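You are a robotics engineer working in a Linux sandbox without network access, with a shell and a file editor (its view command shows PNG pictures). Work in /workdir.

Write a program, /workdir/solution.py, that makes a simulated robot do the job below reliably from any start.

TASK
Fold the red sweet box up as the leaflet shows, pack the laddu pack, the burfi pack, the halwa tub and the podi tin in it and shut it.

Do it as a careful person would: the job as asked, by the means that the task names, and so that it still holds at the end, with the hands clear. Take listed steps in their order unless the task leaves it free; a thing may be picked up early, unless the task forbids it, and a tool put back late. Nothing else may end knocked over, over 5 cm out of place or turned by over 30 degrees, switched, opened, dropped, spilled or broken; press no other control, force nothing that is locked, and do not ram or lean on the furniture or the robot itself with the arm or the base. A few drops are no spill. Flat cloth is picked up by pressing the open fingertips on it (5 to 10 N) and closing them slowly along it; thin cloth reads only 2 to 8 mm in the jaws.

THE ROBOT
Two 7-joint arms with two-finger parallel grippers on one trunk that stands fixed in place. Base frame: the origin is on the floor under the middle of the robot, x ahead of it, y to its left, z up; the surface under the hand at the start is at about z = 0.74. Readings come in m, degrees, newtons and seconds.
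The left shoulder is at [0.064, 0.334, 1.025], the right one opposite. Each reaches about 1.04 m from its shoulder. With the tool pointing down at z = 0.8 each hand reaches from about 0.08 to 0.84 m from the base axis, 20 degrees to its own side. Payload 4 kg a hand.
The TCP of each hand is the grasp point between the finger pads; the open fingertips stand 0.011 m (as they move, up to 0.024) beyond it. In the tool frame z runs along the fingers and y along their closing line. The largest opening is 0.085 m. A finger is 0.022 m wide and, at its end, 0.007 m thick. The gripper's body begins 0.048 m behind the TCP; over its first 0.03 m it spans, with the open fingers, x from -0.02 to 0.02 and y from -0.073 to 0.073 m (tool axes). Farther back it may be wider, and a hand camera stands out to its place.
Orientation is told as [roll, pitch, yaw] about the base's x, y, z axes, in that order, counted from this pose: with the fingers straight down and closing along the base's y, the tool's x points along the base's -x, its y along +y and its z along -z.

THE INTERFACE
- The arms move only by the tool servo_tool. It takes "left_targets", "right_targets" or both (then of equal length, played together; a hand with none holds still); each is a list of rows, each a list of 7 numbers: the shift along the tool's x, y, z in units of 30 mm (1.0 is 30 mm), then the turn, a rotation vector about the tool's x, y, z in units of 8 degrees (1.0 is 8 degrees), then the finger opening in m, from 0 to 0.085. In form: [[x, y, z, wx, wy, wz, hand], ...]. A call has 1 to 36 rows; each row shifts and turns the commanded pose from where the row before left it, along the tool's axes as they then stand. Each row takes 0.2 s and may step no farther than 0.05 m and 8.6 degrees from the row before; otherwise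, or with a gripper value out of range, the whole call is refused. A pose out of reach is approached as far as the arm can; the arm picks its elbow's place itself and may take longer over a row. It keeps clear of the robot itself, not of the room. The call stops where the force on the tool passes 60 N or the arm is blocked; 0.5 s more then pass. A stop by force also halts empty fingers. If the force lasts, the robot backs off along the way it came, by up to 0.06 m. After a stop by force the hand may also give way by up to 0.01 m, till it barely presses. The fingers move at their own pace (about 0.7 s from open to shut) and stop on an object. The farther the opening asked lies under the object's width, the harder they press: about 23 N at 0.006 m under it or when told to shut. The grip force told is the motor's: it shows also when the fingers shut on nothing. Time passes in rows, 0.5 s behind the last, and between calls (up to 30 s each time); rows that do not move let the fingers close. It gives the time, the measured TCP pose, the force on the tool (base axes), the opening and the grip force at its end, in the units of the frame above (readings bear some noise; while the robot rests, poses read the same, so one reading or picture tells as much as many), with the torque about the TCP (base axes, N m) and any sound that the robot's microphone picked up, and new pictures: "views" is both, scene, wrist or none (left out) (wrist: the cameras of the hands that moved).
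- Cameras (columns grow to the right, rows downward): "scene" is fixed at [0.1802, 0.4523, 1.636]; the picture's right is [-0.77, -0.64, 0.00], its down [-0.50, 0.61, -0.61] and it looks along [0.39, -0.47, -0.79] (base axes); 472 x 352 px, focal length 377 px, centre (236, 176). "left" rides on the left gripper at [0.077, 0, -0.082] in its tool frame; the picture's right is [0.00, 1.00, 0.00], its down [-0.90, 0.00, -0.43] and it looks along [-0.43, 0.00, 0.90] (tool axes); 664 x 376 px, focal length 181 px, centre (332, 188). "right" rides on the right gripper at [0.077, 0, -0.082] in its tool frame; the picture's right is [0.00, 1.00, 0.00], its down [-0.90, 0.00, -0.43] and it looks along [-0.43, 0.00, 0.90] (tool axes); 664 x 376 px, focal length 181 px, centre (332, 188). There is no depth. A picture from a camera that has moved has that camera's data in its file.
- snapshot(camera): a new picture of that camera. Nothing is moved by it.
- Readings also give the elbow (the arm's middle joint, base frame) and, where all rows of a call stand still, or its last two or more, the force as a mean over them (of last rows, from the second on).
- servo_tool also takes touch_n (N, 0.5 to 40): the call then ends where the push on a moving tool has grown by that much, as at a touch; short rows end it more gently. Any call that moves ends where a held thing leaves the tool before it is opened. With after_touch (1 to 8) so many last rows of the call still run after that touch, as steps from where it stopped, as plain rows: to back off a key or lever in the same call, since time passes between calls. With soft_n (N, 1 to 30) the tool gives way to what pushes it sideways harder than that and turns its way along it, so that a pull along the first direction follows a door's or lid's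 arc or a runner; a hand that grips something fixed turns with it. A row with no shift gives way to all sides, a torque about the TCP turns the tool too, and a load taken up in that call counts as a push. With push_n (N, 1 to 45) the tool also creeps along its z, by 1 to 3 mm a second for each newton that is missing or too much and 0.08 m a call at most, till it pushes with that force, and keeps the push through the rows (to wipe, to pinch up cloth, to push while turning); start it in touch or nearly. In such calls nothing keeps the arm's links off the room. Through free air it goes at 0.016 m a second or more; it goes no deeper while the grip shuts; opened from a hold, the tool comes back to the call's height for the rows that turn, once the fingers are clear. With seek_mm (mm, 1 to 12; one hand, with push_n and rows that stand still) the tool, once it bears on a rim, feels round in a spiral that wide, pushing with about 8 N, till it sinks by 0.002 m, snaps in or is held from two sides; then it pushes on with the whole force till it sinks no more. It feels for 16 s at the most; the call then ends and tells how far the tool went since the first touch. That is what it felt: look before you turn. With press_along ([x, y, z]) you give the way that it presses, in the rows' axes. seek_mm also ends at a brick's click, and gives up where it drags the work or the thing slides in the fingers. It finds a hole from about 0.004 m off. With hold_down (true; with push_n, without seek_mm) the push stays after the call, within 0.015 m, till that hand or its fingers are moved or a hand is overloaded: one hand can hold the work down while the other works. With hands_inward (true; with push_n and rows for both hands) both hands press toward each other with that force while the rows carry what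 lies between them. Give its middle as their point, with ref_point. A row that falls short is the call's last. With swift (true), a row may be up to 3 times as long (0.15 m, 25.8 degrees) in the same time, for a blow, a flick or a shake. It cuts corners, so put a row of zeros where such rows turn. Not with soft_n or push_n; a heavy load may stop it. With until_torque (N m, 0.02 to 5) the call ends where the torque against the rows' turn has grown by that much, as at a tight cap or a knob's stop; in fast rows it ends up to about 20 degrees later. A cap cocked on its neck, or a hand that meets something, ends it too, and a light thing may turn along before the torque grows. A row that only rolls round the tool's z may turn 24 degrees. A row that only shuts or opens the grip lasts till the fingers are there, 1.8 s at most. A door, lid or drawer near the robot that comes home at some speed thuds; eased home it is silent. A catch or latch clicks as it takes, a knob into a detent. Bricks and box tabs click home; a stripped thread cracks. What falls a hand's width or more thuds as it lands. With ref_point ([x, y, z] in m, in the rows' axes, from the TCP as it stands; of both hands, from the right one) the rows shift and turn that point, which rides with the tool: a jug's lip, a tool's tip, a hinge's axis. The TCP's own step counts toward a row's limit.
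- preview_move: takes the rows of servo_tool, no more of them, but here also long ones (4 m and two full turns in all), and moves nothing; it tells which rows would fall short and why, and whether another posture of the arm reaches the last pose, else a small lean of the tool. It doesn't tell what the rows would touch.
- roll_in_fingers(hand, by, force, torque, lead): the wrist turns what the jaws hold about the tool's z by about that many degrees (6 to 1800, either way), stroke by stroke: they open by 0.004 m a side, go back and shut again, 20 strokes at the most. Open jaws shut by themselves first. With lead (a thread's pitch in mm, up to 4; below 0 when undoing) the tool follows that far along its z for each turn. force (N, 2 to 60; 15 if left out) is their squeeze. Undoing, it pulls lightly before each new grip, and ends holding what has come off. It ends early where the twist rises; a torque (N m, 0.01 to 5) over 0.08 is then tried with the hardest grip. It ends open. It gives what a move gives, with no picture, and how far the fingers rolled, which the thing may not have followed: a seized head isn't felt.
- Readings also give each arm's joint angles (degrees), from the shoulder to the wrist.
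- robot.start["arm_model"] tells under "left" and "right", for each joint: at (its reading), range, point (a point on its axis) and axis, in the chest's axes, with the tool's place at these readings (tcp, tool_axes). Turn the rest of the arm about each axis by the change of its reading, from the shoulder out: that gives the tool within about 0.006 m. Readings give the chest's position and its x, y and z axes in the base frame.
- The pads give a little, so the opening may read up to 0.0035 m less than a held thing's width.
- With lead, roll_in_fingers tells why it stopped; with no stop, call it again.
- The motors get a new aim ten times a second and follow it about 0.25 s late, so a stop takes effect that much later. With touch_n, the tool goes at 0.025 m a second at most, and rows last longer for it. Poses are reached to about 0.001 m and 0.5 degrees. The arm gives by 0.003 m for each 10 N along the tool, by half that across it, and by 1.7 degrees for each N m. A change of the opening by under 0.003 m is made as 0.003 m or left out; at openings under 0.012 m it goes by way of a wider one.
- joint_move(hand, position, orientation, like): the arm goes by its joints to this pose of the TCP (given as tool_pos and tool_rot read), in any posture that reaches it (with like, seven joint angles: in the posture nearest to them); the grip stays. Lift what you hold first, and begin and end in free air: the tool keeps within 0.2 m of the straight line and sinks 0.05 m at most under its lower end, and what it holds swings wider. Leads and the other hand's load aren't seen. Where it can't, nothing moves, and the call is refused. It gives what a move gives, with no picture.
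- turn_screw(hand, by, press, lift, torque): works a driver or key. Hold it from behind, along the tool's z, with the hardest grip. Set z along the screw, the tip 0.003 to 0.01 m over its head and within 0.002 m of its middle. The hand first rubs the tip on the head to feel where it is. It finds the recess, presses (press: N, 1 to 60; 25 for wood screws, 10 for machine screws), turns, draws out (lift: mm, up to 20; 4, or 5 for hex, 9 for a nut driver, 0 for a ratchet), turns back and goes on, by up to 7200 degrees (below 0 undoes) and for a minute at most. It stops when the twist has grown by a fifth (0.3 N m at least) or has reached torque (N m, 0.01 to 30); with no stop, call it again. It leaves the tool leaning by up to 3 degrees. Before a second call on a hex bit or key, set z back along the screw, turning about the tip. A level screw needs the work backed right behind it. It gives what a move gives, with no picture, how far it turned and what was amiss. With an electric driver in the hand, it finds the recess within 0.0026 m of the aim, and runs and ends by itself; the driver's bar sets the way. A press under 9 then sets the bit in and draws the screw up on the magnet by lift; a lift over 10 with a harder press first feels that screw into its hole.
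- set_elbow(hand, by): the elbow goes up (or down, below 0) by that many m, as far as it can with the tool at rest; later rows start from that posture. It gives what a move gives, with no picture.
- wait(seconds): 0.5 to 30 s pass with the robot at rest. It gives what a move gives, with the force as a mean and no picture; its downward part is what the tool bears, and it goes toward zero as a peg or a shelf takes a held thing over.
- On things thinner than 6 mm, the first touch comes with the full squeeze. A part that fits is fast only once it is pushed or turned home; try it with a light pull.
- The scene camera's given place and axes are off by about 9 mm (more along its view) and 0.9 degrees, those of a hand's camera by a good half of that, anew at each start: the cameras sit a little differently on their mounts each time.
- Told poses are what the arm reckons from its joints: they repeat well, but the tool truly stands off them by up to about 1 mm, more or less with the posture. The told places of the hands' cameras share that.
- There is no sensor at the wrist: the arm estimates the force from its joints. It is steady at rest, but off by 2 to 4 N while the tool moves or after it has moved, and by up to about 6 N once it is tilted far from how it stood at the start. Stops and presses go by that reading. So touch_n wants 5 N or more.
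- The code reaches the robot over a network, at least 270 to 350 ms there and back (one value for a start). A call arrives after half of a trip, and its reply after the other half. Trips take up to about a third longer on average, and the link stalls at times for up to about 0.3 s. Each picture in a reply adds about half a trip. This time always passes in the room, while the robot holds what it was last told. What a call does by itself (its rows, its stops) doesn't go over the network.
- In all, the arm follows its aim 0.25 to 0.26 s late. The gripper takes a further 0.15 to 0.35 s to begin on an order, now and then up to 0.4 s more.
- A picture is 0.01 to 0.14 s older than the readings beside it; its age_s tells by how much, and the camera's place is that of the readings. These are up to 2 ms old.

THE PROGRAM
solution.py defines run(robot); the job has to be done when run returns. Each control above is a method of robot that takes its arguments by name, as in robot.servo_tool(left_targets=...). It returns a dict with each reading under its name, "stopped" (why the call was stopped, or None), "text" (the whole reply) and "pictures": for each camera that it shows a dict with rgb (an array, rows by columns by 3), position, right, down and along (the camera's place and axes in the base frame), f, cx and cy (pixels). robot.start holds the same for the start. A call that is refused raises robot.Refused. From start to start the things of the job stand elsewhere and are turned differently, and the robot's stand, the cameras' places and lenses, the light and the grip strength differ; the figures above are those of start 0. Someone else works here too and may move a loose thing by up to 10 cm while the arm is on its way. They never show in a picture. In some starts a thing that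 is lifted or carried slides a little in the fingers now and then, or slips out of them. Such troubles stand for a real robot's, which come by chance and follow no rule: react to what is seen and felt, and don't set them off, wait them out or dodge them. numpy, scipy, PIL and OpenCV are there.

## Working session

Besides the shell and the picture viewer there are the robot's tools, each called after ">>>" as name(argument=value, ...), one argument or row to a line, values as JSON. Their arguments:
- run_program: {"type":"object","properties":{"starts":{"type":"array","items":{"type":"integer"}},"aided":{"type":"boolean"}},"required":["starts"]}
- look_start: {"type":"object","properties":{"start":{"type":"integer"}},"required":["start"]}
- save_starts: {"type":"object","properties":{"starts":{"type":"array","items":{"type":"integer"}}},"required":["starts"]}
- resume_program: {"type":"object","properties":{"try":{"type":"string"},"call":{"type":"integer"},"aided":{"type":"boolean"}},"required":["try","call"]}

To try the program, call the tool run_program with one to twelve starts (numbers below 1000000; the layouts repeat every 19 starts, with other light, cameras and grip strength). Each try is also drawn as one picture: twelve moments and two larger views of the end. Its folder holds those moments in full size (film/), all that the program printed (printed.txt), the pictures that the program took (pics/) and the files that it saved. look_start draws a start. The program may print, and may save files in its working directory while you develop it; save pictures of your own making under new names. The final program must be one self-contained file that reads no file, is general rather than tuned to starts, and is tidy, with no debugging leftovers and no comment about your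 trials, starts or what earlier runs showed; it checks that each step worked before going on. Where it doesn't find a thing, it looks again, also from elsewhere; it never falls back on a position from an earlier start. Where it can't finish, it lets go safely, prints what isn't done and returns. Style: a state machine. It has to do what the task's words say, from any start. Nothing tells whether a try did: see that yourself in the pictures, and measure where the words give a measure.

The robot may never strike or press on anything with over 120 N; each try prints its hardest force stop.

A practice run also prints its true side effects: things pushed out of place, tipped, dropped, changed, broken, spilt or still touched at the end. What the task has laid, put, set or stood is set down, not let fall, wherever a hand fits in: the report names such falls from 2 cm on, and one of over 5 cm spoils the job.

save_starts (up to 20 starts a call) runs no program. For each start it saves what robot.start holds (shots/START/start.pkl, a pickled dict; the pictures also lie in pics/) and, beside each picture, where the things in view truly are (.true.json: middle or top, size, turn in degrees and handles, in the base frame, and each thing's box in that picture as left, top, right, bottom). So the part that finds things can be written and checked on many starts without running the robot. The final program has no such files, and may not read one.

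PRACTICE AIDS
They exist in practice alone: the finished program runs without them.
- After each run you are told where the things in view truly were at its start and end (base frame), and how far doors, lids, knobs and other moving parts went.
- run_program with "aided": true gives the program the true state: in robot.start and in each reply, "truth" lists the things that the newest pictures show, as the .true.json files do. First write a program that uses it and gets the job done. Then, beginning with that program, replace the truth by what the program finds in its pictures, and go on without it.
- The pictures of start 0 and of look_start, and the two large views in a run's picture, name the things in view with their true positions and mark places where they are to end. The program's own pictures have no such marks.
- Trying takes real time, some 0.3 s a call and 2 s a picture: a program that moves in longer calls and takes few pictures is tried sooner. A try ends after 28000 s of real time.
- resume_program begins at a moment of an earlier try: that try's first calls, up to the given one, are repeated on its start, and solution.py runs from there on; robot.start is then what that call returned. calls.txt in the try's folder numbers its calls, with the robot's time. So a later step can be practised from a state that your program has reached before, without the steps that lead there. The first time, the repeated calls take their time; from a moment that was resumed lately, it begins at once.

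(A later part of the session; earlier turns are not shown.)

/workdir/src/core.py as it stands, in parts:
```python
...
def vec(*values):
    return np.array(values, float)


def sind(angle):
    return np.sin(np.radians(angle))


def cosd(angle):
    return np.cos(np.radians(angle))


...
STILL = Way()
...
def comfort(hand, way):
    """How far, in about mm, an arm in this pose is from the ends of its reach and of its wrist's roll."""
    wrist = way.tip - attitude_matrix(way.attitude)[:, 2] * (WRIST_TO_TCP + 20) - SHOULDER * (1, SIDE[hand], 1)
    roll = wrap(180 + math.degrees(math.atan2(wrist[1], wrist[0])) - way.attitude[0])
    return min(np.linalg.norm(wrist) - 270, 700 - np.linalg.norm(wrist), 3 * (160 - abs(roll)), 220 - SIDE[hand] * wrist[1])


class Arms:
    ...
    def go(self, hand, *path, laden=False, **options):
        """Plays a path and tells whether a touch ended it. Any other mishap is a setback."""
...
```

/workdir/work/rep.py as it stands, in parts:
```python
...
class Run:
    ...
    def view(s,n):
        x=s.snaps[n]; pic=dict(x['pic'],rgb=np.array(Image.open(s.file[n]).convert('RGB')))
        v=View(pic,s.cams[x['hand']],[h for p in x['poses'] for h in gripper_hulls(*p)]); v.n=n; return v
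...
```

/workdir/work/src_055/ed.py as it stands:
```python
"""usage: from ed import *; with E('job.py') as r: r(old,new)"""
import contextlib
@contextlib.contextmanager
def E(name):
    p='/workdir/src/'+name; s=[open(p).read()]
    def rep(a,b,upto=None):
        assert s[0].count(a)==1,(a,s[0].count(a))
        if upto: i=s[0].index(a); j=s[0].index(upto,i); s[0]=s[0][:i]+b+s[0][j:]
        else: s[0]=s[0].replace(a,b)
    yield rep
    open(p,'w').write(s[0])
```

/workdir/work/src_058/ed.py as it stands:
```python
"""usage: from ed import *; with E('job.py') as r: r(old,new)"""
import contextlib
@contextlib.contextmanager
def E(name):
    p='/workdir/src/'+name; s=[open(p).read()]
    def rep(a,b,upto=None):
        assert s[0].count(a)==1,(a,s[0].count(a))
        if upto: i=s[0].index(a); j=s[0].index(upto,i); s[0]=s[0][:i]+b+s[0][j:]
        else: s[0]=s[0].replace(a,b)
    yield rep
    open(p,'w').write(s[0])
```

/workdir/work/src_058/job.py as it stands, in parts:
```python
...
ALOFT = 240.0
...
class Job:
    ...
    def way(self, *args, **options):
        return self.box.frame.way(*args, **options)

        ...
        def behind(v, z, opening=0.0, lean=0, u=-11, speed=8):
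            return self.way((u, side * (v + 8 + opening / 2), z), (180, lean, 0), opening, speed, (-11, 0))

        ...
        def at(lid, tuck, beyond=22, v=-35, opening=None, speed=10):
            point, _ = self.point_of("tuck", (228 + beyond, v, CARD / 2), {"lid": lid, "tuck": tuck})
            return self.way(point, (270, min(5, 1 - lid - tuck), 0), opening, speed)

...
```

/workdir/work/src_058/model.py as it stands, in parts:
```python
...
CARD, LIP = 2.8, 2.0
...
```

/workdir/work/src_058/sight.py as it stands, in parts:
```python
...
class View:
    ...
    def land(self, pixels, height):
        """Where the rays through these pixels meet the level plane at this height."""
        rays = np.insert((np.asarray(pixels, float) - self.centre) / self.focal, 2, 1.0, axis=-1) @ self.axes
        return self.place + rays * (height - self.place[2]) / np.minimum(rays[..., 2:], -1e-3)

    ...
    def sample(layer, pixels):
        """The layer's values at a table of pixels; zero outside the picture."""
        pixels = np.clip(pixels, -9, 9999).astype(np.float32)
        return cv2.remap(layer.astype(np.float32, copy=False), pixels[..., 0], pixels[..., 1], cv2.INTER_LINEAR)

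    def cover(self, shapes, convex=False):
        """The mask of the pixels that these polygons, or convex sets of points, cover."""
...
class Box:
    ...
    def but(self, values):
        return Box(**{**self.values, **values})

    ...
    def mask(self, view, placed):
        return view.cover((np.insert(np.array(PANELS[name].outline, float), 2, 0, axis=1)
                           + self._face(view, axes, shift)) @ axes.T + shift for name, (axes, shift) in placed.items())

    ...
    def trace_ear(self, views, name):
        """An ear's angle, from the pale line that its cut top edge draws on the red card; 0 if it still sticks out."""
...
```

```bash
cd /workdir/src; python3 - <<'EOF'
from ed import *
with E('sight.py') as r:
    r('    def land(self, pixels, height):','',upto='    @staticmethod\n    def sample')
    r('''"""The angles that are not fitted: those that the latched side walls keep, and the bent tuck flap's, which hardly shows."""''',
      '''"""The angles that are not fitted: those that the latched walls keep, and the bent tuck flap's, which hardly shows."""''')
    r('''        lip = view.cover([np.array([(-114, 99, -LIP), (-114, 99, CARD + LIP), (-114, -99, CARD + LIP), (-114, -99, -LIP)]) @ axes.T + shift])
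        covered = view.sample(self.mask(view, placed) > lip * (self["front"] > 50), pixels[:, None] + normals[:, None] * vec(-3, -1.5, 2, 3.5)[:, None])
''','''        cut_edge = np.array([(-114, 99, -LIP), (-114, 99, CARD + LIP), (-114, -99, CARD + LIP), (-114, -99, -LIP)])
        red = self.mask(view, placed) > view.cover([cut_edge @ axes.T + shift]) * (self["front"] > 50)
        covered = view.sample(red, pixels[:, None] + normals[:, None] * vec(-3, -1.5, 2, 3.5)[:, None])
''')
    r('''            mask &= chroma / np.percentile(chroma[view.wood], 80) + 1.5 * (saturation - np.percentile(saturation[view.wood], 80)) > 1.27
''','''            wood_chroma, wood_saturation = (np.percentile(layer[view.wood], 80) for layer in (chroma, saturation))
            mask &= chroma / wood_chroma + 1.5 * (saturation - wood_saturation) > 1.27
''')
with E('job.py') as r:
    r('''        self.sites = {"first": first, "back": np.minimum(first, (max(410, layout.edge + 70), np.inf)), "open": vec(open_x, open_y),
                      "far": vec(far_x, near_y), "near": vec(440, near_y)}
''','''        self.sites = {"first": first, "back": np.minimum(first, (max(410, layout.edge + 70), np.inf)),
                      "open": vec(open_x, open_y), "far": vec(far_x, near_y), "near": vec(440, near_y)}
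''')
    r('''                self.box = self.box.but({name: self.box.trace_ear(views, name) for name in (f"{hand} front ear", f"{hand} back ear")})
''','''                ears = f"{hand} front ear", f"{hand} back ear"
                self.box = self.box.but({name: self.box.trace_ear(views, name) for name in ears})
''')
    r('''            return min(comfort(hand, way._replace(tip=way.tip + offset + Z * rise)) for offset in (0, stroke) for rise in (0, ALOFT))
''','''            return min(comfort(hand, way._replace(tip=way.tip + offset + Z * rise))
                       for offset in (0, stroke) for rise in (0, ALOFT))
''')
    r('''(-np.inf, -np.inf, 2)) for angle in np.linspace(now, 48, 5)]
''','''(-np.inf, -np.inf, 2))
                  for angle in np.linspace(now, 48, 5)]
''')
    r('''speed=8, spot=spot) for u, z, lean in ((-20, 33, (0, -12)), (1, 37, (-3, -20)))]
''','''speed=8, spot=spot)
                 for u, z, lean in ((-20, 33, (0, -12)), (1, 37, (-3, -20)))]
''')
    r('''        arms.go(hand, behind(208, 3), *(behind(98.5 + radius * cosd(angle), 1.4 + radius * sind(angle) - low) for angle, radius, low
                                        in ((18, 107, 21), (26, 105, 20), (34, 104, 19), (42, 104, 18), (50, 104, 17))),
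                behind(139, 73, lean=-6, u=-8), *(behind(v, z, lean=-12, u=0) for v, z in ((103, 77), (80, 79), (62, 77))), STILL)
''','''        rising = [behind(98.5 + radius * cosd(angle), 1.4 + radius * sind(angle) - low)
                  for angle, radius, low in ((18, 107, 21), (26, 105, 20), (34, 104, 19), (42, 104, 18), (50, 104, 17))]
        across = [behind(v, z, lean=-12, u=0) for v, z in ((103, 77), (80, 79), (62, 77))]
        arms.go(hand, behind(208, 3), *rising, behind(139, 73, lean=-6, u=-8), *across, STILL)
''')
    r('''            return self.way((34, side * (inner + 100) / 2, z), (180, -46, 0), 100 - inner if opening is None else opening, 4, (-11, 0))
''','''            opening = 100 - inner if opening is None else opening
            return self.way((34, side * (inner + 100) / 2, z), (180, -46, 0), opening, 4, (-11, 0))
''')
    r('''at(-15, 70, 75), self.way((50, -40, ALOFT), (270, 0, 0)))
''','''at(-15, 70, 75),
                self.way((50, -40, ALOFT), (270, 0, 0)))
''')
    r('''        yaws = range(100, 381, 20) if sweet.length == sweet.width else [(found.yaw + 90 + half - 40) % 360 + 40 for half in (0, 180)]
''','''        lengthwise = [(found.yaw + 90 + half - 40) % 360 + 40 for half in (0, 180)]
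        yaws = range(100, 381, 20) if sweet.length == sweet.width else lengthwise
''')
EOF
./mk.sh final; cd ../work; timeout 500 python3 dry.py 0 2>&1 | tail -8; cd ../src; ./mk.sh final
```

```text
1514 ../solution.py
The box is folded, packed and shut.
0 box 419 53 -14 edge 245.0 tray -211.9722538239086 {'first': (353, 245), 'back': (353, 245), 'open': (460, 120), 'far': (510, 90), 'near': (440, 90)} s203 r14 s156 calls 465 t 1086 snaps 108
('fold the right ears in', 'fold_ear', 'r.j6') 0:-5
('roll the left wall ove', 'latch_side', 'l.j7') 0:-183
('roll the left wall ove', 'withdraw', 'l.j7') 0:-181
('fold the tuck flap', 'fold_tuck', 'hands') 0:9
('pack the laddu pack', 'withdraw', 'hands') 0:16
('shut the lid', 'shut', 'hands') 0:13
1514 ../solution.py
```

>>> run_program(
  starts=[100,101,102,103,104,105,106,107,108,109,110,111],
  aided=false,
)

```text
start 100: the program ran to its end; ended at 1633 s after 601 calls; force stops 0; side effects: none; picture: runs/059_start100/film.png
truly, at the start (base frame, m): red sweet box middle [0.505, 0.222, 0.741], turned -113.0 degrees; laddu pack middle [0.573, -0.06, 0.758], turned -12.0 degrees; red sweet box inside top [0.509, 0.221, 0.743], turned -113.0 degrees; burfi pack middle [0.637, -0.165, 0.758], turned -12.0 degrees; halwa tub middle [0.659, -0.078, 0.758], turned -12.0 degrees; podi tin middle [0.552, -0.147, 0.758], turned -12.0 degrees; draining board middle [0.605, -0.112, 0.744], turned -12.0 degrees; red sweet box front wall middle [0.426, 0.256, 0.741], turned to 0.0 degrees (shut 90.0, open 0.0); red sweet box back wall middle [0.585, 0.188, 0.741], turned to -0.0 degrees (shut 90.0, open 0.0); red sweet box left outer wall middle [0.554, 0.338, 0.741], turned to -0.0 degrees (shut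 90.0, open 0.0); red sweet box left front ear middle [0.474, 0.367, 0.741], turned to -0.0 degrees (shut 90.0, open 0.0); red sweet box right outer wall middle [0.455, 0.107, 0.741], turned to -0.0 degrees (shut 90.0, open 0.0); red sweet box right front ear middle [0.379, 0.145, 0.741], turned to -0.0 degrees (shut 90.0, open 0.0); red sweet box left wall top middle [0.566, 0.367, 0.741], turned to 0.0 degrees (shut 90.0, open 0.0); red sweet box left back ear middle [0.631, 0.3, 0.741], turned to 0.0 degrees (shut 90.0, open 0.0); red sweet box right wall top middle [0.443, 0.078, 0.741], turned to 0.0 degrees (shut 90.0, open 0.0)
truly, at the end (base frame, m): red sweet box inside top [0.449, 0.119, 0.743], turned -89.0 degrees; red sweet box lid middle [0.446, 0.119, 0.794], turned to 91.5 degrees (shut 90.0, open 0.0); red sweet box right wall top middle [0.447, 0.024, 0.797], turned to 87.9 degrees (shut 90.0, open 0.0); red sweet box left wall top middle [0.443, 0.214, 0.796], turned to 92.9 degrees (shut 90.0, open 0.0); red sweet box right lid wing middle [0.447, 0.032, 0.774], turned to 89.7 degrees (shut 90.0, open 0.0); red sweet box right inner wall middle [0.447, 0.027, 0.77], turned to 91.4 degrees (shut 90.0, open 0.0); red sweet box right outer wall middle [0.447, 0.02, 0.769], turned to 89.5 degrees (shut 90.0, open 0.0); red sweet box left lid wing middle [0.444, 0.206, 0.774], turned to 89.0 degrees (shut 90.0, open 0.0); red sweet box back wall middle [0.504, 0.12, 0.769], turned to 90.8 degrees (shut 90.0, open 0.0); red sweet box left outer wall middle [0.443, 0.217, 0.769], turned to 89.5 degrees (shut 90.0, open 0.0); red sweet box left inner wall middle [0.443, 0.21, 0.769], turned to 86.4 degrees (shut 90.0, open 0.0); red sweet box front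 wall middle [0.386, 0.118, 0.769], turned to 89.4 degrees (shut 90.0, open 0.0); red sweet box tuck flap middle [0.389, 0.118, 0.768], turned to 88.0 degrees (shut 90.0, open 0.0); draining board middle [0.605, -0.112, 0.744], turned -12.0 degrees
truly, parts that move: red sweet box front wall turns from 90 (shut) to 0 (open) degrees: 0 at the start, 0 to 138.2 on the way, 89.4 at the end; red sweet box back wall turns from 90 (shut) to 0 (open) degrees: -0 at the start, -0 to 139.9 on the way, 90.8 at the end; red sweet box left outer wall turns from 90 (shut) to 0 (open) degrees: -0 at the start, -0 to 90.5 on the way, 89.5 at the end; red sweet box left front ear turns from 90 (shut) to 0 (open) degrees: -0 at the start, -7.5 to 149.5 on the way, 89.5 at the end; red sweet box right outer wall turns from 90 (shut) to 0 (open) degrees: -0 at the start, -0 to 90.9 on the way, 89.5 at the end; red sweet box right front ear turns from 90 (shut) to 0 (open) degrees: -0 at the start, -7.5 to 146.2 on the way, 89.5 at the end; red sweet box left wall top turns from 90 (shut) to 0 (open) degrees: 0 at the start, 0 to 94.6 on the way, 92.9 at the end; red sweet box left back ear turns from 90 (shut) to 0 (open) degrees: 0 at the start, -11 to 151.1 on the way, 89.5 at the end
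The box is folded, packed and shut.

start 101: the program ran to its end; ended at 1534 s after 573 calls; force stops 0; side effects: none; picture: runs/059_start101/film.png
truly, at the start (base frame, m): red sweet box middle [0.517, 0.152, 0.741], turned 23.0 degrees; laddu pack middle [0.582, -0.296, 0.758], turned 135.0 degrees; red sweet box inside top [0.515, 0.156, 0.743], turned 23.0 degrees; burfi pack middle [0.587, -0.173, 0.758], turned 135.0 degrees; halwa tub middle [0.52, -0.234, 0.758], turned 135.0 degrees; podi tin middle [0.648, -0.235, 0.758], turned 135.0 degrees; red sweet box back wall middle [0.483, 0.232, 0.741], turned to -0.0 degrees (shut 90.0, open 0.0); red sweet box front wall middle [0.551, 0.073, 0.741], turned to 0.0 degrees (shut 90.0, open 0.0); red sweet box right outer wall middle [0.633, 0.202, 0.741], turned to -0.0 degrees (shut 90.0, open 0.0); red sweet box left outer wall middle [0.401, 0.102, 0.741], turned to -0.0 degrees (shut 90.0, open 0.0); red sweet box right back ear middle [0.594, 0.278, 0.741], turned to 0.0 degrees (shut 90.0, open 0.0); red sweet box left back ear middle [0.372, 0.183, 0.741], turned to 0.0 degrees (shut 90.0, open 0.0); red sweet box right front ear middle [0.662, 0.122, 0.741], turned to -0.0 degrees (shut 90.0, open 0.0); red sweet box right wall top middle [0.661, 0.214, 0.741], turned to 0.0 degrees (shut 90.0, open 0.0); red sweet box left front ear middle [0.44, 0.026, 0.741], turned to -0.0 degrees (shut 90.0, open 0.0); red sweet box lid middle [0.449, 0.31, 0.741], turned to -0.0 degrees (shut 90.0, open 0.0)
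truly, at the end (base frame, m): red sweet box inside top [0.444, 0.091, 0.743], turned -90.0 degrees; red sweet box lid middle [0.441, 0.091, 0.794], turned to 91.5 degrees (shut 90.0, open 0.0); red sweet box right wall top middle [0.439, -0.004, 0.797], turned to 83.0 degrees (shut 90.0, open 0.0); red sweet box left wall top middle [0.441, 0.186, 0.796], turned to 92.6 degrees (shut 90.0, open 0.0); red sweet box right lid wing middle [0.44, 0.004, 0.774], turned to 89.0 degrees (shut 90.0, open 0.0); red sweet box right inner wall middle [0.439, 0.0, 0.77], turned to 96.2 degrees (shut 90.0, open 0.0); red sweet box back wall middle [0.499, 0.091, 0.769], turned to 90.8 degrees (shut 90.0, open 0.0); red sweet box right outer wall middle [0.439, -0.007, 0.769], turned to 89.5 degrees (shut 90.0, open 0.0); red sweet box left lid wing middle [0.441, 0.178, 0.774], turned to 88.9 degrees (shut 90.0, open 0.0); red sweet box left outer wall middle [0.441, 0.19, 0.769], turned to 89.5 degrees (shut 90.0, open 0.0); red sweet box left inner wall middle [0.441, 0.182, 0.769], turned to 86.7 degrees (shut 90.0, open 0.0); red sweet box front wall middle [0.381, 0.091, 0.769], turned to 89.3 degrees (shut 90.0, open 0.0); red sweet box tuck flap middle [0.384, 0.091, 0.768], turned to 88.0 degrees (shut 90.0, open 0.0); draining board middle [0.584, -0.235, 0.744], turned 135.0 degrees; sweet box leaflet middle [0.85, 0.13, 0.873], turned -90.0 degrees
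truly, parts that move: red sweet box back wall turns from 90 (shut) to 0 (open) degrees: -0 at the start, -0 to 140.8 on the way, 90.8 at the end; red sweet box front wall turns from 90 (shut) to 0 (open) degrees: 0 at the start, 0 to 139.3 on the way, 89.3 at the end; red sweet box right outer wall turns from 90 (shut) to 0 (open) degrees: -0 at the start, -0 to 91.1 on the way, 89.5 at the end; red sweet box left outer wall turns from 90 (shut) to 0 (open) degrees: -0 at the start, -0 to 90.5 on the way, 89.5 at the end; red sweet box right back ear turns from 90 (shut) to 0 (open) degrees: 0 at the start, -0.9 to 147.6 on the way, 89.5 at the end; red sweet box left back ear turns from 90 (shut) to 0 (open) degrees: 0 at the start, -12.9 to 148.5 on the way, 89.5 at the end; red sweet box right front ear turns from 90 (shut) to 0 (open) degrees: -0 at the start, -9.7 to 145.3 on the way, 89.5 at the end; red sweet box right wall top turns from 90 (shut) to 0 (open) degrees: 0 at the start, 0 to 87.8 on the way, 83 at the end
The box is folded, packed and shut.

start 102: the program ran to its end; ended at 1472 s after 583 calls; force stops 0; side effects: none; picture: runs/059_start102/film.png
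truly, at the start (base frame, m): red sweet box middle [0.464, 0.24, 0.741], turned -40.0 degrees; laddu pack middle [0.477, -0.156, 0.758], turned 40.0 degrees; red sweet box inside top [0.467, 0.243, 0.743], turned -40.0 degrees; burfi pack middle [0.6, -0.171, 0.758], turned 40.0 degrees; halwa tub middle [0.544, -0.101, 0.758], turned 40.0 degrees; podi tin middle [0.533, -0.227, 0.758], turned 40.0 degrees; red sweet box back wall middle [0.52, 0.306, 0.741], turned to -0.0 degrees (shut 90.0, open 0.0); draining board middle [0.538, -0.164, 0.744], turned 40.0 degrees; red sweet box front wall middle [0.408, 0.174, 0.741], turned to 0.0 degrees (shut 90.0, open 0.0); red sweet box right outer wall middle [0.56, 0.158, 0.741], turned to -0.0 degrees (shut 90.0, open 0.0); red sweet box left outer wall middle [0.368, 0.321, 0.741], turned to -0.0 degrees (shut 90.0, open 0.0); red sweet box right back ear middle [0.611, 0.226, 0.741], turned to 0.0 degrees (shut 90.0, open 0.0); red sweet box left back ear middle [0.427, 0.383, 0.741], turned to 0.0 degrees (shut 90.0, open 0.0); red sweet box lid middle [0.575, 0.37, 0.741], turned to -0.0 degrees (shut 90.0, open 0.0); red sweet box right wall top middle [0.583, 0.138, 0.741], turned to 0.0 degrees (shut 90.0, open 0.0); red sweet box right front ear middle [0.501, 0.096, 0.741], turned to -0.0 degrees (shut 90.0, open 0.0)
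truly, at the end (base frame, m): red sweet box inside top [0.444, 0.092, 0.743], turned -90.0 degrees; red sweet box lid middle [0.441, 0.092, 0.794], turned to 91.5 degrees (shut 90.0, open 0.0); red sweet box right wall top middle [0.44, -0.003, 0.797], turned to 89.5 degrees (shut 90.0, open 0.0); red sweet box left wall top middle [0.44, 0.188, 0.796], turned to 92.5 degrees (shut 90.0, open 0.0); red sweet box right lid wing middle [0.44, 0.005, 0.774], turned to 88.9 degrees (shut 90.0, open 0.0); red sweet box right inner wall middle [0.44, 0.001, 0.77], turned to 89.8 degrees (shut 90.0, open 0.0); red sweet box back wall middle [0.499, 0.092, 0.769], turned to 90.8 degrees (shut 90.0, open 0.0); red sweet box right outer wall middle [0.44, -0.006, 0.769], turned to 89.5 degrees (shut 90.0, open 0.0); red sweet box left lid wing middle [0.44, 0.18, 0.774], turned to 89.4 degrees (shut 90.0, open 0.0); red sweet box left outer wall middle [0.44, 0.191, 0.769], turned to 89.5 degrees (shut 90.0, open 0.0); red sweet box left inner wall middle [0.44, 0.184, 0.769], turned to 86.7 degrees (shut 90.0, open 0.0); red sweet box front wall middle [0.381, 0.093, 0.769], turned to 89.4 degrees (shut 90.0, open 0.0); red sweet box tuck flap middle [0.384, 0.092, 0.768], turned to 88.0 degrees (shut 90.0, open 0.0); draining board middle [0.539, -0.164, 0.744], turned 40.0 degrees; sweet box leaflet middle [0.842, 0.223, 0.873], turned -107.0 degrees
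truly, parts that move: red sweet box back wall turns from 90 (shut) to 0 (open) degrees: -0 at the start, -0 to 140.3 on the way, 90.8 at the end; red sweet box front wall turns from 90 (shut) to 0 (open) degrees: 0 at the start, 0 to 138.5 on the way, 89.4 at the end; red sweet box right outer wall turns from 90 (shut) to 0 (open) degrees: -0 at the start, -0 to 90.6 on the way, 89.5 at the end; red sweet box left outer wall turns from 90 (shut) to 0 (open) degrees: -0 at the start, -0 to 90.5 on the way, 89.5 at the end; red sweet box right back ear turns from 90 (shut) to 0 (open) degrees: 0 at the start, -11.8 to 148.4 on the way, 89.5 at the end; red sweet box left back ear turns from 90 (shut) to 0 (open) degrees: 0 at the start, -11.8 to 147.9 on the way, 89.5 at the end; red sweet box lid turns from 90 (shut) to 0 (open) degrees: -0 at the start, -47.9 to 91.5 on the way, 91.5 at the end; red sweet box right wall top turns from 90 (shut) to 0 (open) degrees: 0 at the start, 0 to 94.2 on the way, 89.5 at the end
The box is folded, packed and shut.

start 103: the program ran to its end; ended at 1485 s after 575 calls; force stops 0; side effects: none; picture: runs/059_start103/film.png
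truly, at the start (base frame, m): red sweet box middle [0.443, 0.01, 0.741], turned -74.0 degrees; laddu pack middle [0.416, -0.338, 0.758], turned 70.0 degrees; red sweet box inside top [0.446, 0.011, 0.743], turned -74.0 degrees; burfi pack middle [0.529, -0.29, 0.758], turned 70.0 degrees; halwa tub middle [0.446, -0.257, 0.758], turned 70.0 degrees; podi tin middle [0.5, -0.372, 0.758], turned 70.0 degrees; red sweet box back wall middle [0.526, 0.034, 0.741], turned to -0.0 degrees (shut 90.0, open 0.0); red sweet box left outer wall middle [0.408, 0.131, 0.741], turned to -0.0 degrees (shut 90.0, open 0.0); red sweet box left back ear middle [0.492, 0.15, 0.741], turned to 0.0 degrees (shut 90.0, open 0.0); red sweet box front wall middle [0.36, -0.013, 0.741], turned to 0.0 degrees (shut 90.0, open 0.0); red sweet box left wall top middle [0.4, 0.161, 0.741], turned to 0.0 degrees (shut 90.0, open 0.0); red sweet box left front ear middle [0.328, 0.103, 0.741], turned to -0.0 degrees (shut 90.0, open 0.0); red sweet box lid middle [0.608, 0.057, 0.741], turned to -0.0 degrees (shut 90.0, open 0.0); red sweet box right outer wall middle [0.477, -0.111, 0.741], turned to -0.0 degrees (shut 90.0, open 0.0); red sweet box left inner wall middle [0.392, 0.19, 0.741], turned to 0.0 degrees (shut 90.0, open 0.0); red sweet box right back ear middle [0.558, -0.083, 0.741], turned to 0.0 degrees (shut 90.0, open 0.0)
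truly, at the end (base frame, m): red sweet box inside top [0.445, 0.091, 0.743], turned -90.0 degrees; red sweet box lid middle [0.442, 0.091, 0.794], turned to 91.5 degrees (shut 90.0, open 0.0); red sweet box right wall top middle [0.441, -0.005, 0.797], turned to 89.7 degrees (shut 90.0, open 0.0); red sweet box left wall top middle [0.442, 0.186, 0.796], turned to 92.2 degrees (shut 90.0, open 0.0); red sweet box right lid wing middle [0.441, 0.003, 0.774], turned to 88.9 degrees (shut 90.0, open 0.0); red sweet box right inner wall middle [0.441, -0.001, 0.77], turned to 89.5 degrees (shut 90.0, open 0.0); red sweet box back wall middle [0.5, 0.09, 0.769], turned to 90.8 degrees (shut 90.0, open 0.0); red sweet box right outer wall middle [0.441, -0.008, 0.769], turned to 89.5 degrees (shut 90.0, open 0.0); red sweet box left lid wing middle [0.442, 0.178, 0.774], turned to 89.4 degrees (shut 90.0, open 0.0); red sweet box left outer wall middle [0.442, 0.189, 0.769], turned to 89.5 degrees (shut 90.0, open 0.0); red sweet box left inner wall middle [0.442, 0.182, 0.769], turned to 87.0 degrees (shut 90.0, open 0.0); red sweet box front wall middle [0.382, 0.091, 0.769], turned to 89.4 degrees (shut 90.0, open 0.0); red sweet box tuck flap middle [0.385, 0.091, 0.768], turned to 88.0 degrees (shut 90.0, open 0.0); sweet box leaflet middle [0.85, 0.152, 0.873], turned -79.0 degrees
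truly, parts that move: red sweet box back wall turns from 90 (shut) to 0 (open) degrees: -0 at the start, -0 to 140.1 on the way, 90.8 at the end; red sweet box left outer wall turns from 90 (shut) to 0 (open) degrees: -0 at the start, -0 to 90.6 on the way, 89.5 at the end; red sweet box left back ear turns from 90 (shut) to 0 (open) degrees: 0 at the start, -11.4 to 148.2 on the way, 89.5 at the end; red sweet box front wall turns from 90 (shut) to 0 (open) degrees: 0 at the start, 0 to 138.3 on the way, 89.4 at the end; red sweet box left wall top turns from 90 (shut) to 0 (open) degrees: 0 at the start, 0 to 94 on the way, 92.2 at the end; red sweet box left front ear turns from 90 (shut) to 0 (open) degrees: -0 at the start, -7.7 to 149.3 on the way, 89.5 at the end; red sweet box lid turns from 90 (shut) to 0 (open) degrees: -0 at the start, -46.9 to 91.5 on the way, 91.5 at the end; red sweet box right outer wall turns from 90 (shut) to 0 (open) degrees: -0 at the start, -0 to 90.6 on the way, 89.5 at the end
The box is folded, packed and shut.

start 104: the program ran to its end; ended at 1418 s after 559 calls; force stops 0; side effects: none; picture: runs/059_start104/film.png
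truly, at the start (base frame, m): red sweet box middle [0.449, 0.178, 0.741], turned -102.0 degrees; laddu pack middle [0.35, -0.216, 0.758], turned 48.0 degrees; red sweet box inside top [0.453, 0.177, 0.743], turned -102.0 degrees; burfi pack middle [0.473, -0.214, 0.758], turned 48.0 degrees; halwa tub middle [0.408, -0.151, 0.758], turned 48.0 degrees; podi tin middle [0.414, -0.278, 0.758], turned 48.0 degrees; red sweet box back wall middle [0.534, 0.16, 0.741], turned to -0.0 degrees (shut 90.0, open 0.0); red sweet box lid middle [0.617, 0.142, 0.741], turned to -0.0 degrees (shut 90.0, open 0.0); red sweet box right back ear middle [0.507, 0.042, 0.741], turned to 0.0 degrees (shut 90.0, open 0.0); red sweet box left back ear middle [0.557, 0.278, 0.741], turned to 0.0 degrees (shut 90.0, open 0.0); red sweet box right lid wing middle [0.596, 0.037, 0.741], turned to 0.0 degrees (shut 90.0, open 0.0); red sweet box right outer wall middle [0.423, 0.054, 0.741], turned to -0.0 degrees (shut 90.0, open 0.0); draining board middle [0.411, -0.215, 0.744], turned 48.0 degrees; red sweet box left lid wing middle [0.64, 0.247, 0.741], turned to 0.0 degrees (shut 90.0, open 0.0); red sweet box left outer wall middle [0.475, 0.301, 0.741], turned to -0.0 degrees (shut 90.0, open 0.0); red sweet box front wall middle [0.364, 0.195, 0.741], turned to 0.0 degrees (shut 90.0, open 0.0)
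truly, at the end (base frame, m): red sweet box inside top [0.44, 0.091, 0.743], turned -90.0 degrees; red sweet box lid middle [0.437, 0.091, 0.794], turned to 91.5 degrees (shut 90.0, open 0.0); red sweet box right wall top middle [0.436, -0.004, 0.797], turned to 89.4 degrees (shut 90.0, open 0.0); red sweet box left wall top middle [0.437, 0.186, 0.796], turned to 92.4 degrees (shut 90.0, open 0.0); red sweet box right lid wing middle [0.436, 0.004, 0.774], turned to 89.6 degrees (shut 90.0, open 0.0); red sweet box right inner wall middle [0.436, 0.0, 0.77], turned to 89.8 degrees (shut 90.0, open 0.0); red sweet box back wall middle [0.495, 0.091, 0.769], turned to 90.8 degrees (shut 90.0, open 0.0); red sweet box right outer wall middle [0.436, -0.007, 0.769], turned to 89.5 degrees (shut 90.0, open 0.0); red sweet box left lid wing middle [0.437, 0.179, 0.774], turned to 89.0 degrees (shut 90.0, open 0.0); red sweet box left outer wall middle [0.437, 0.19, 0.769], turned to 89.5 degrees (shut 90.0, open 0.0); red sweet box left inner wall middle [0.437, 0.183, 0.769], turned to 86.9 degrees (shut 90.0, open 0.0); red sweet box front wall middle [0.377, 0.092, 0.769], turned to 89.5 degrees (shut 90.0, open 0.0); red sweet box tuck flap middle [0.38, 0.092, 0.768], turned to 88.0 degrees (shut 90.0, open 0.0); draining board middle [0.411, -0.215, 0.744], turned 48.0 degrees; sweet box leaflet middle [0.858, 0.068, 0.873], turned -90.0 degrees
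truly, parts that move: red sweet box back wall turns from 90 (shut) to 0 (open) degrees: -0 at the start, -0 to 139.5 on the way, 90.8 at the end; red sweet box lid turns from 90 (shut) to 0 (open) degrees: -0 at the start, -46.5 to 91.5 on the way, 91.5 at the end; red sweet box right back ear turns from 90 (shut) to 0 (open) degrees: 0 at the start, -0.9 to 147.6 on the way, 89.5 at the end; red sweet box left back ear turns from 90 (shut) to 0 (open) degrees: 0 at the start, -10.1 to 148.4 on the way, 89.5 at the end; red sweet box right lid wing turns from 90 (shut) to 0 (open) degrees: 0 at the start, 0 to 151.8 on the way, 89.6 at the end; red sweet box right outer wall turns from 90 (shut) to 0 (open) degrees: -0 at the start, -0 to 92.8 on the way, 89.5 at the end; red sweet box left lid wing turns from 90 (shut) to 0 (open) degrees: 0 at the start, -1.1 to 151.1 on the way, 89 at the end; red sweet box left outer wall turns from 90 (shut) to 0 (open) degrees: -0 at the start, -0 to 90.5 on the way, 89.5 at the end
The box is folded, packed and shut.

start 105: the program ran to its end; ended at 1391 s after 535 calls; force stops 0; side effects: none; picture: runs/059_start105/film.png
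truly, at the start (base frame, m): red sweet box middle [0.373, 0.191, 0.741], turned -79.0 degrees; laddu pack middle [0.475, -0.175, 0.758], turned -133.0 degrees; red sweet box inside top [0.377, 0.192, 0.743], turned -79.0 degrees; burfi pack middle [0.352, -0.174, 0.758], turned -133.0 degrees; halwa tub middle [0.415, -0.238, 0.758], turned -133.0 degrees; podi tin middle [0.411, -0.111, 0.758], turned -133.0 degrees; red sweet box lid middle [0.541, 0.224, 0.741], turned to -0.0 degrees (shut 90.0, open 0.0); red sweet box back wall middle [0.458, 0.208, 0.741], turned to -0.0 degrees (shut 90.0, open 0.0); red sweet box left lid wing middle [0.522, 0.33, 0.741], turned to 0.0 degrees (shut 90.0, open 0.0); red sweet box tuck flap middle [0.621, 0.24, 0.741], turned to -0.0 degrees (shut 90.0, open 0.0); sweet box leaflet middle [0.751, 0.221, 0.873], turned -80.0 degrees; red sweet box left back ear middle [0.433, 0.326, 0.741], turned to 0.0 degrees (shut 90.0, open 0.0); red sweet box right lid wing middle [0.563, 0.119, 0.741], turned to 0.0 degrees (shut 90.0, open 0.0); red sweet box right back ear middle [0.48, 0.089, 0.741], turned to 0.0 degrees (shut 90.0, open 0.0); red sweet box left outer wall middle [0.348, 0.315, 0.741], turned to -0.0 degrees (shut 90.0, open 0.0); draining board middle [0.413, -0.174, 0.744], turned -133.0 degrees
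truly, at the end (base frame, m): red sweet box inside top [0.444, 0.091, 0.743], turned -90.0 degrees; red sweet box lid middle [0.44, 0.091, 0.794], turned to 91.5 degrees (shut 90.0, open 0.0); red sweet box right wall top middle [0.44, -0.004, 0.797], turned to 89.5 degrees (shut 90.0, open 0.0); red sweet box left wall top middle [0.44, 0.186, 0.796], turned to 92.6 degrees (shut 90.0, open 0.0); red sweet box right lid wing middle [0.44, 0.004, 0.774], turned to 88.9 degrees (shut 90.0, open 0.0); red sweet box right inner wall middle [0.44, 0.0, 0.77], turned to 89.7 degrees (shut 90.0, open 0.0); red sweet box back wall middle [0.498, 0.091, 0.769], turned to 90.8 degrees (shut 90.0, open 0.0); red sweet box right outer wall middle [0.44, -0.007, 0.769], turned to 89.5 degrees (shut 90.0, open 0.0); red sweet box left lid wing middle [0.44, 0.178, 0.774], turned to 89.3 degrees (shut 90.0, open 0.0); red sweet box left outer wall middle [0.44, 0.19, 0.769], turned to 89.5 degrees (shut 90.0, open 0.0); red sweet box left inner wall middle [0.44, 0.183, 0.769], turned to 86.7 degrees (shut 90.0, open 0.0); red sweet box front wall middle [0.38, 0.091, 0.769], turned to 89.4 degrees (shut 90.0, open 0.0); red sweet box tuck flap middle [0.383, 0.091, 0.768], turned to 88.0 degrees (shut 90.0, open 0.0); draining board middle [0.413, -0.174, 0.744], turned -133.0 degrees; sweet box leaflet middle [0.751, 0.221, 0.873], turned -80.0 degrees
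truly, parts that move: red sweet box lid turns from 90 (shut) to 0 (open) degrees: -0 at the start, -47.4 to 91.5 on the way, 91.5 at the end; red sweet box back wall turns from 90 (shut) to 0 (open) degrees: -0 at the start, -0 to 140.4 on the way, 90.8 at the end; red sweet box left lid wing turns from 90 (shut) to 0 (open) degrees: 0 at the start, -1.7 to 151.5 on the way, 89.3 at the end; red sweet box tuck flap turns from 90 (shut) to 0 (open) degrees: -0 at the start, -19.2 to 119.5 on the way, 88 at the end; red sweet box left back ear turns from 90 (shut) to 0 (open) degrees: 0 at the start, -12.1 to 149.8 on the way, 89.5 at the end; red sweet box right lid wing turns from 90 (shut) to 0 (open) degrees: 0 at the start, 0 to 151.3 on the way, 88.9 at the end; red sweet box right back ear turns from 90 (shut) to 0 (open) degrees: 0 at the start, -0.8 to 146.4 on the way, 89.5 at the end; red sweet box left outer wall turns from 90 (shut) to 0 (open) degrees: -0 at the start, -0 to 90.5 on the way, 89.5 at the end
The box is folded, packed and shut.

start 106: the program ran to its end; ended at 1354 s after 519 calls; force stops 0; side effects: none; picture: runs/059_start106/film.png
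truly, at the start (base frame, m): red sweet box middle [0.343, 0.21, 0.741], turned -92.0 degrees; laddu pack middle [0.409, -0.184, 0.758], turned 101.0 degrees; red sweet box inside top [0.347, 0.209, 0.743], turned -92.0 degrees; burfi pack middle [0.481, -0.084, 0.758], turned 101.0 degrees; halwa tub middle [0.392, -0.098, 0.758], turned 101.0 degrees; podi tin middle [0.498, -0.169, 0.758], turned 101.0 degrees; red sweet box lid middle [0.514, 0.203, 0.741], turned to -0.0 degrees (shut 90.0, open 0.0); red sweet box back wall middle [0.43, 0.206, 0.741], turned to -0.0 degrees (shut 90.0, open 0.0); red sweet box left lid wing middle [0.52, 0.31, 0.741], turned to 0.0 degrees (shut 90.0, open 0.0); red sweet box tuck flap middle [0.596, 0.2, 0.741], turned to -0.0 degrees (shut 90.0, open 0.0); draining board middle [0.445, -0.134, 0.744], turned 101.0 degrees; red sweet box right lid wing middle [0.512, 0.096, 0.741], turned to 0.0 degrees (shut 90.0, open 0.0); red sweet box left back ear middle [0.433, 0.327, 0.741], turned to 0.0 degrees (shut 90.0, open 0.0); red sweet box right back ear middle [0.424, 0.085, 0.741], turned to 0.0 degrees (shut 90.0, open 0.0); sweet box leaflet middle [0.762, 0.103, 0.873], turned -98.0 degrees; red sweet box left outer wall middle [0.348, 0.335, 0.741], turned to -0.0 degrees (shut 90.0, open 0.0)
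truly, at the end (base frame, m): red sweet box inside top [0.443, 0.098, 0.743], turned -91.0 degrees; red sweet box lid middle [0.44, 0.098, 0.794], turned to 91.5 degrees (shut 90.0, open 0.0); red sweet box right wall top middle [0.438, 0.003, 0.797], turned to 87.1 degrees (shut 90.0, open 0.0); red sweet box left wall top middle [0.44, 0.193, 0.796], turned to 92.4 degrees (shut 90.0, open 0.0); red sweet box right lid wing middle [0.438, 0.01, 0.774], turned to 88.9 degrees (shut 90.0, open 0.0); red sweet box right inner wall middle [0.438, 0.006, 0.77], turned to 92.1 degrees (shut 90.0, open 0.0); red sweet box back wall middle [0.498, 0.097, 0.769], turned to 90.8 degrees (shut 90.0, open 0.0); red sweet box right outer wall middle [0.438, -0.001, 0.769], turned to 89.5 degrees (shut 90.0, open 0.0); red sweet box left lid wing middle [0.44, 0.185, 0.774], turned to 89.1 degrees (shut 90.0, open 0.0); red sweet box left outer wall middle [0.44, 0.196, 0.769], turned to 89.5 degrees (shut 90.0, open 0.0); red sweet box left inner wall middle [0.44, 0.189, 0.769], turned to 86.8 degrees (shut 90.0, open 0.0); red sweet box front wall middle [0.38, 0.098, 0.769], turned to 89.5 degrees (shut 90.0, open 0.0); red sweet box tuck flap middle [0.383, 0.098, 0.768], turned to 88.0 degrees (shut 90.0, open 0.0); draining board middle [0.445, -0.134, 0.744], turned 101.0 degrees; sweet box leaflet middle [0.762, 0.103, 0.873], turned -98.0 degrees
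truly, parts that move: red sweet box lid turns from 90 (shut) to 0 (open) degrees: -0 at the start, -46.9 to 91.5 on the way, 91.5 at the end; red sweet box back wall turns from 90 (shut) to 0 (open) degrees: -0 at the start, -0 to 140.3 on the way, 90.8 at the end; red sweet box left lid wing turns from 90 (shut) to 0 (open) degrees: 0 at the start, -1.2 to 151.5 on the way, 89.1 at the end; red sweet box tuck flap turns from 90 (shut) to 0 (open) degrees: -0 at the start, -19.6 to 118.5 on the way, 88 at the end; red sweet box right lid wing turns from 90 (shut) to 0 (open) degrees: 0 at the start, 0 to 151.5 on the way, 88.9 at the end; red sweet box left back ear turns from 90 (shut) to 0 (open) degrees: 0 at the start, -11.7 to 149.8 on the way, 89.5 at the end; red sweet box right back ear turns from 90 (shut) to 0 (open) degrees: 0 at the start, -0.9 to 149.1 on the way, 89.5 at the end; red sweet box left outer wall turns from 90 (shut) to 0 (open) degrees: -0 at the start, -0 to 90.5 on the way, 89.5 at the end
The box is folded, packed and shut.

start 107: the program ran to its end; ended at 1426 s after 537 calls; force stops 0; side effects: none; picture: runs/059_start107/film.png
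truly, at the start (base frame, m): red sweet box middle [0.425, 0.23, 0.741], turned -90.0 degrees; laddu pack middle [0.313, -0.153, 0.758], turned 95.0 degrees; red sweet box inside top [0.429, 0.23, 0.743], turned -90.0 degrees; burfi pack middle [0.396, -0.062, 0.758], turned 95.0 degrees; halwa tub middle [0.306, -0.067, 0.758], turned 95.0 degrees; podi tin middle [0.403, -0.149, 0.758], turned 95.0 degrees; red sweet box back wall middle [0.511, 0.23, 0.741], turned to -0.0 degrees (shut 90.0, open 0.0); red sweet box lid middle [0.596, 0.23, 0.741], turned to -0.0 degrees (shut 90.0, open 0.0); red sweet box right lid wing middle [0.598, 0.123, 0.741], turned to 0.0 degrees (shut 90.0, open 0.0); red sweet box left lid wing middle [0.597, 0.337, 0.741], turned to 0.0 degrees (shut 90.0, open 0.0); red sweet box right back ear middle [0.51, 0.109, 0.741], turned to 0.0 degrees (shut 90.0, open 0.0); red sweet box left back ear middle [0.509, 0.351, 0.741], turned to 0.0 degrees (shut 90.0, open 0.0); red sweet box tuck flap middle [0.677, 0.23, 0.741], turned to -0.0 degrees (shut 90.0, open 0.0); red sweet box right outer wall middle [0.425, 0.104, 0.741], turned to -0.0 degrees (shut 90.0, open 0.0); red sweet box left outer wall middle [0.424, 0.356, 0.741], turned to -0.0 degrees (shut 90.0, open 0.0); draining board middle [0.354, -0.108, 0.744], turned 95.0 degrees
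truly, at the end (base frame, m): red sweet box inside top [0.443, 0.115, 0.743], turned -90.0 degrees; red sweet box lid middle [0.439, 0.115, 0.794], turned to 91.5 degrees (shut 90.0, open 0.0); red sweet box right wall top middle [0.438, 0.02, 0.797], turned to 89.6 degrees (shut 90.0, open 0.0); red sweet box left wall top middle [0.439, 0.211, 0.796], turned to 92.5 degrees (shut 90.0, open 0.0); red sweet box right lid wing middle [0.438, 0.028, 0.774], turned to 89.3 degrees (shut 90.0, open 0.0); red sweet box right inner wall middle [0.438, 0.024, 0.77], turned to 89.6 degrees (shut 90.0, open 0.0); red sweet box back wall middle [0.497, 0.115, 0.769], turned to 90.8 degrees (shut 90.0, open 0.0); red sweet box right outer wall middle [0.438, 0.017, 0.769], turned to 89.5 degrees (shut 90.0, open 0.0); red sweet box left lid wing middle [0.439, 0.203, 0.774], turned to 89.7 degrees (shut 90.0, open 0.0); red sweet box left outer wall middle [0.439, 0.214, 0.769], turned to 89.5 degrees (shut 90.0, open 0.0); red sweet box left inner wall middle [0.439, 0.207, 0.769], turned to 86.8 degrees (shut 90.0, open 0.0); red sweet box front wall middle [0.379, 0.116, 0.769], turned to 89.4 degrees (shut 90.0, open 0.0); red sweet box tuck flap middle [0.382, 0.116, 0.768], turned to 88.0 degrees (shut 90.0, open 0.0); draining board middle [0.354, -0.108, 0.744], turned 95.0 degrees; sweet box leaflet middle [0.801, 0.191, 0.873], turned -95.0 degrees
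truly, parts that move: red sweet box back wall turns from 90 (shut) to 0 (open) degrees: -0 at the start, -0.1 to 140.2 on the way, 90.8 at the end; red sweet box lid turns from 90 (shut) to 0 (open) degrees: -0 at the start, -47.3 to 91.5 on the way, 91.5 at the end; red sweet box right lid wing turns from 90 (shut) to 0 (open) degrees: 0 at the start, 0 to 151.1 on the way, 89.3 at the end; red sweet box left lid wing turns from 90 (shut) to 0 (open) degrees: 0 at the start, -1.5 to 151.8 on the way, 89.7 at the end; red sweet box right back ear turns from 90 (shut) to 0 (open) degrees: 0 at the start, -0.8 to 148.7 on the way, 89.5 at the end; red sweet box left back ear turns from 90 (shut) to 0 (open) degrees: 0 at the start, -11.6 to 150.1 on the way, 89.5 at the end; red sweet box tuck flap turns from 90 (shut) to 0 (open) degrees: -0 at the start, -19.2 to 120.9 on the way, 88 at the end; red sweet box right outer wall turns from 90 (shut) to 0 (open) degrees: -0 at the start, -0 to 90.6 on the way, 89.5 at the end
The box is folded, packed and shut.

start 108: the program ran to its end; ended at 1500 s after 575 calls; force stops 0; side effects: none; picture: runs/059_start108/film.png
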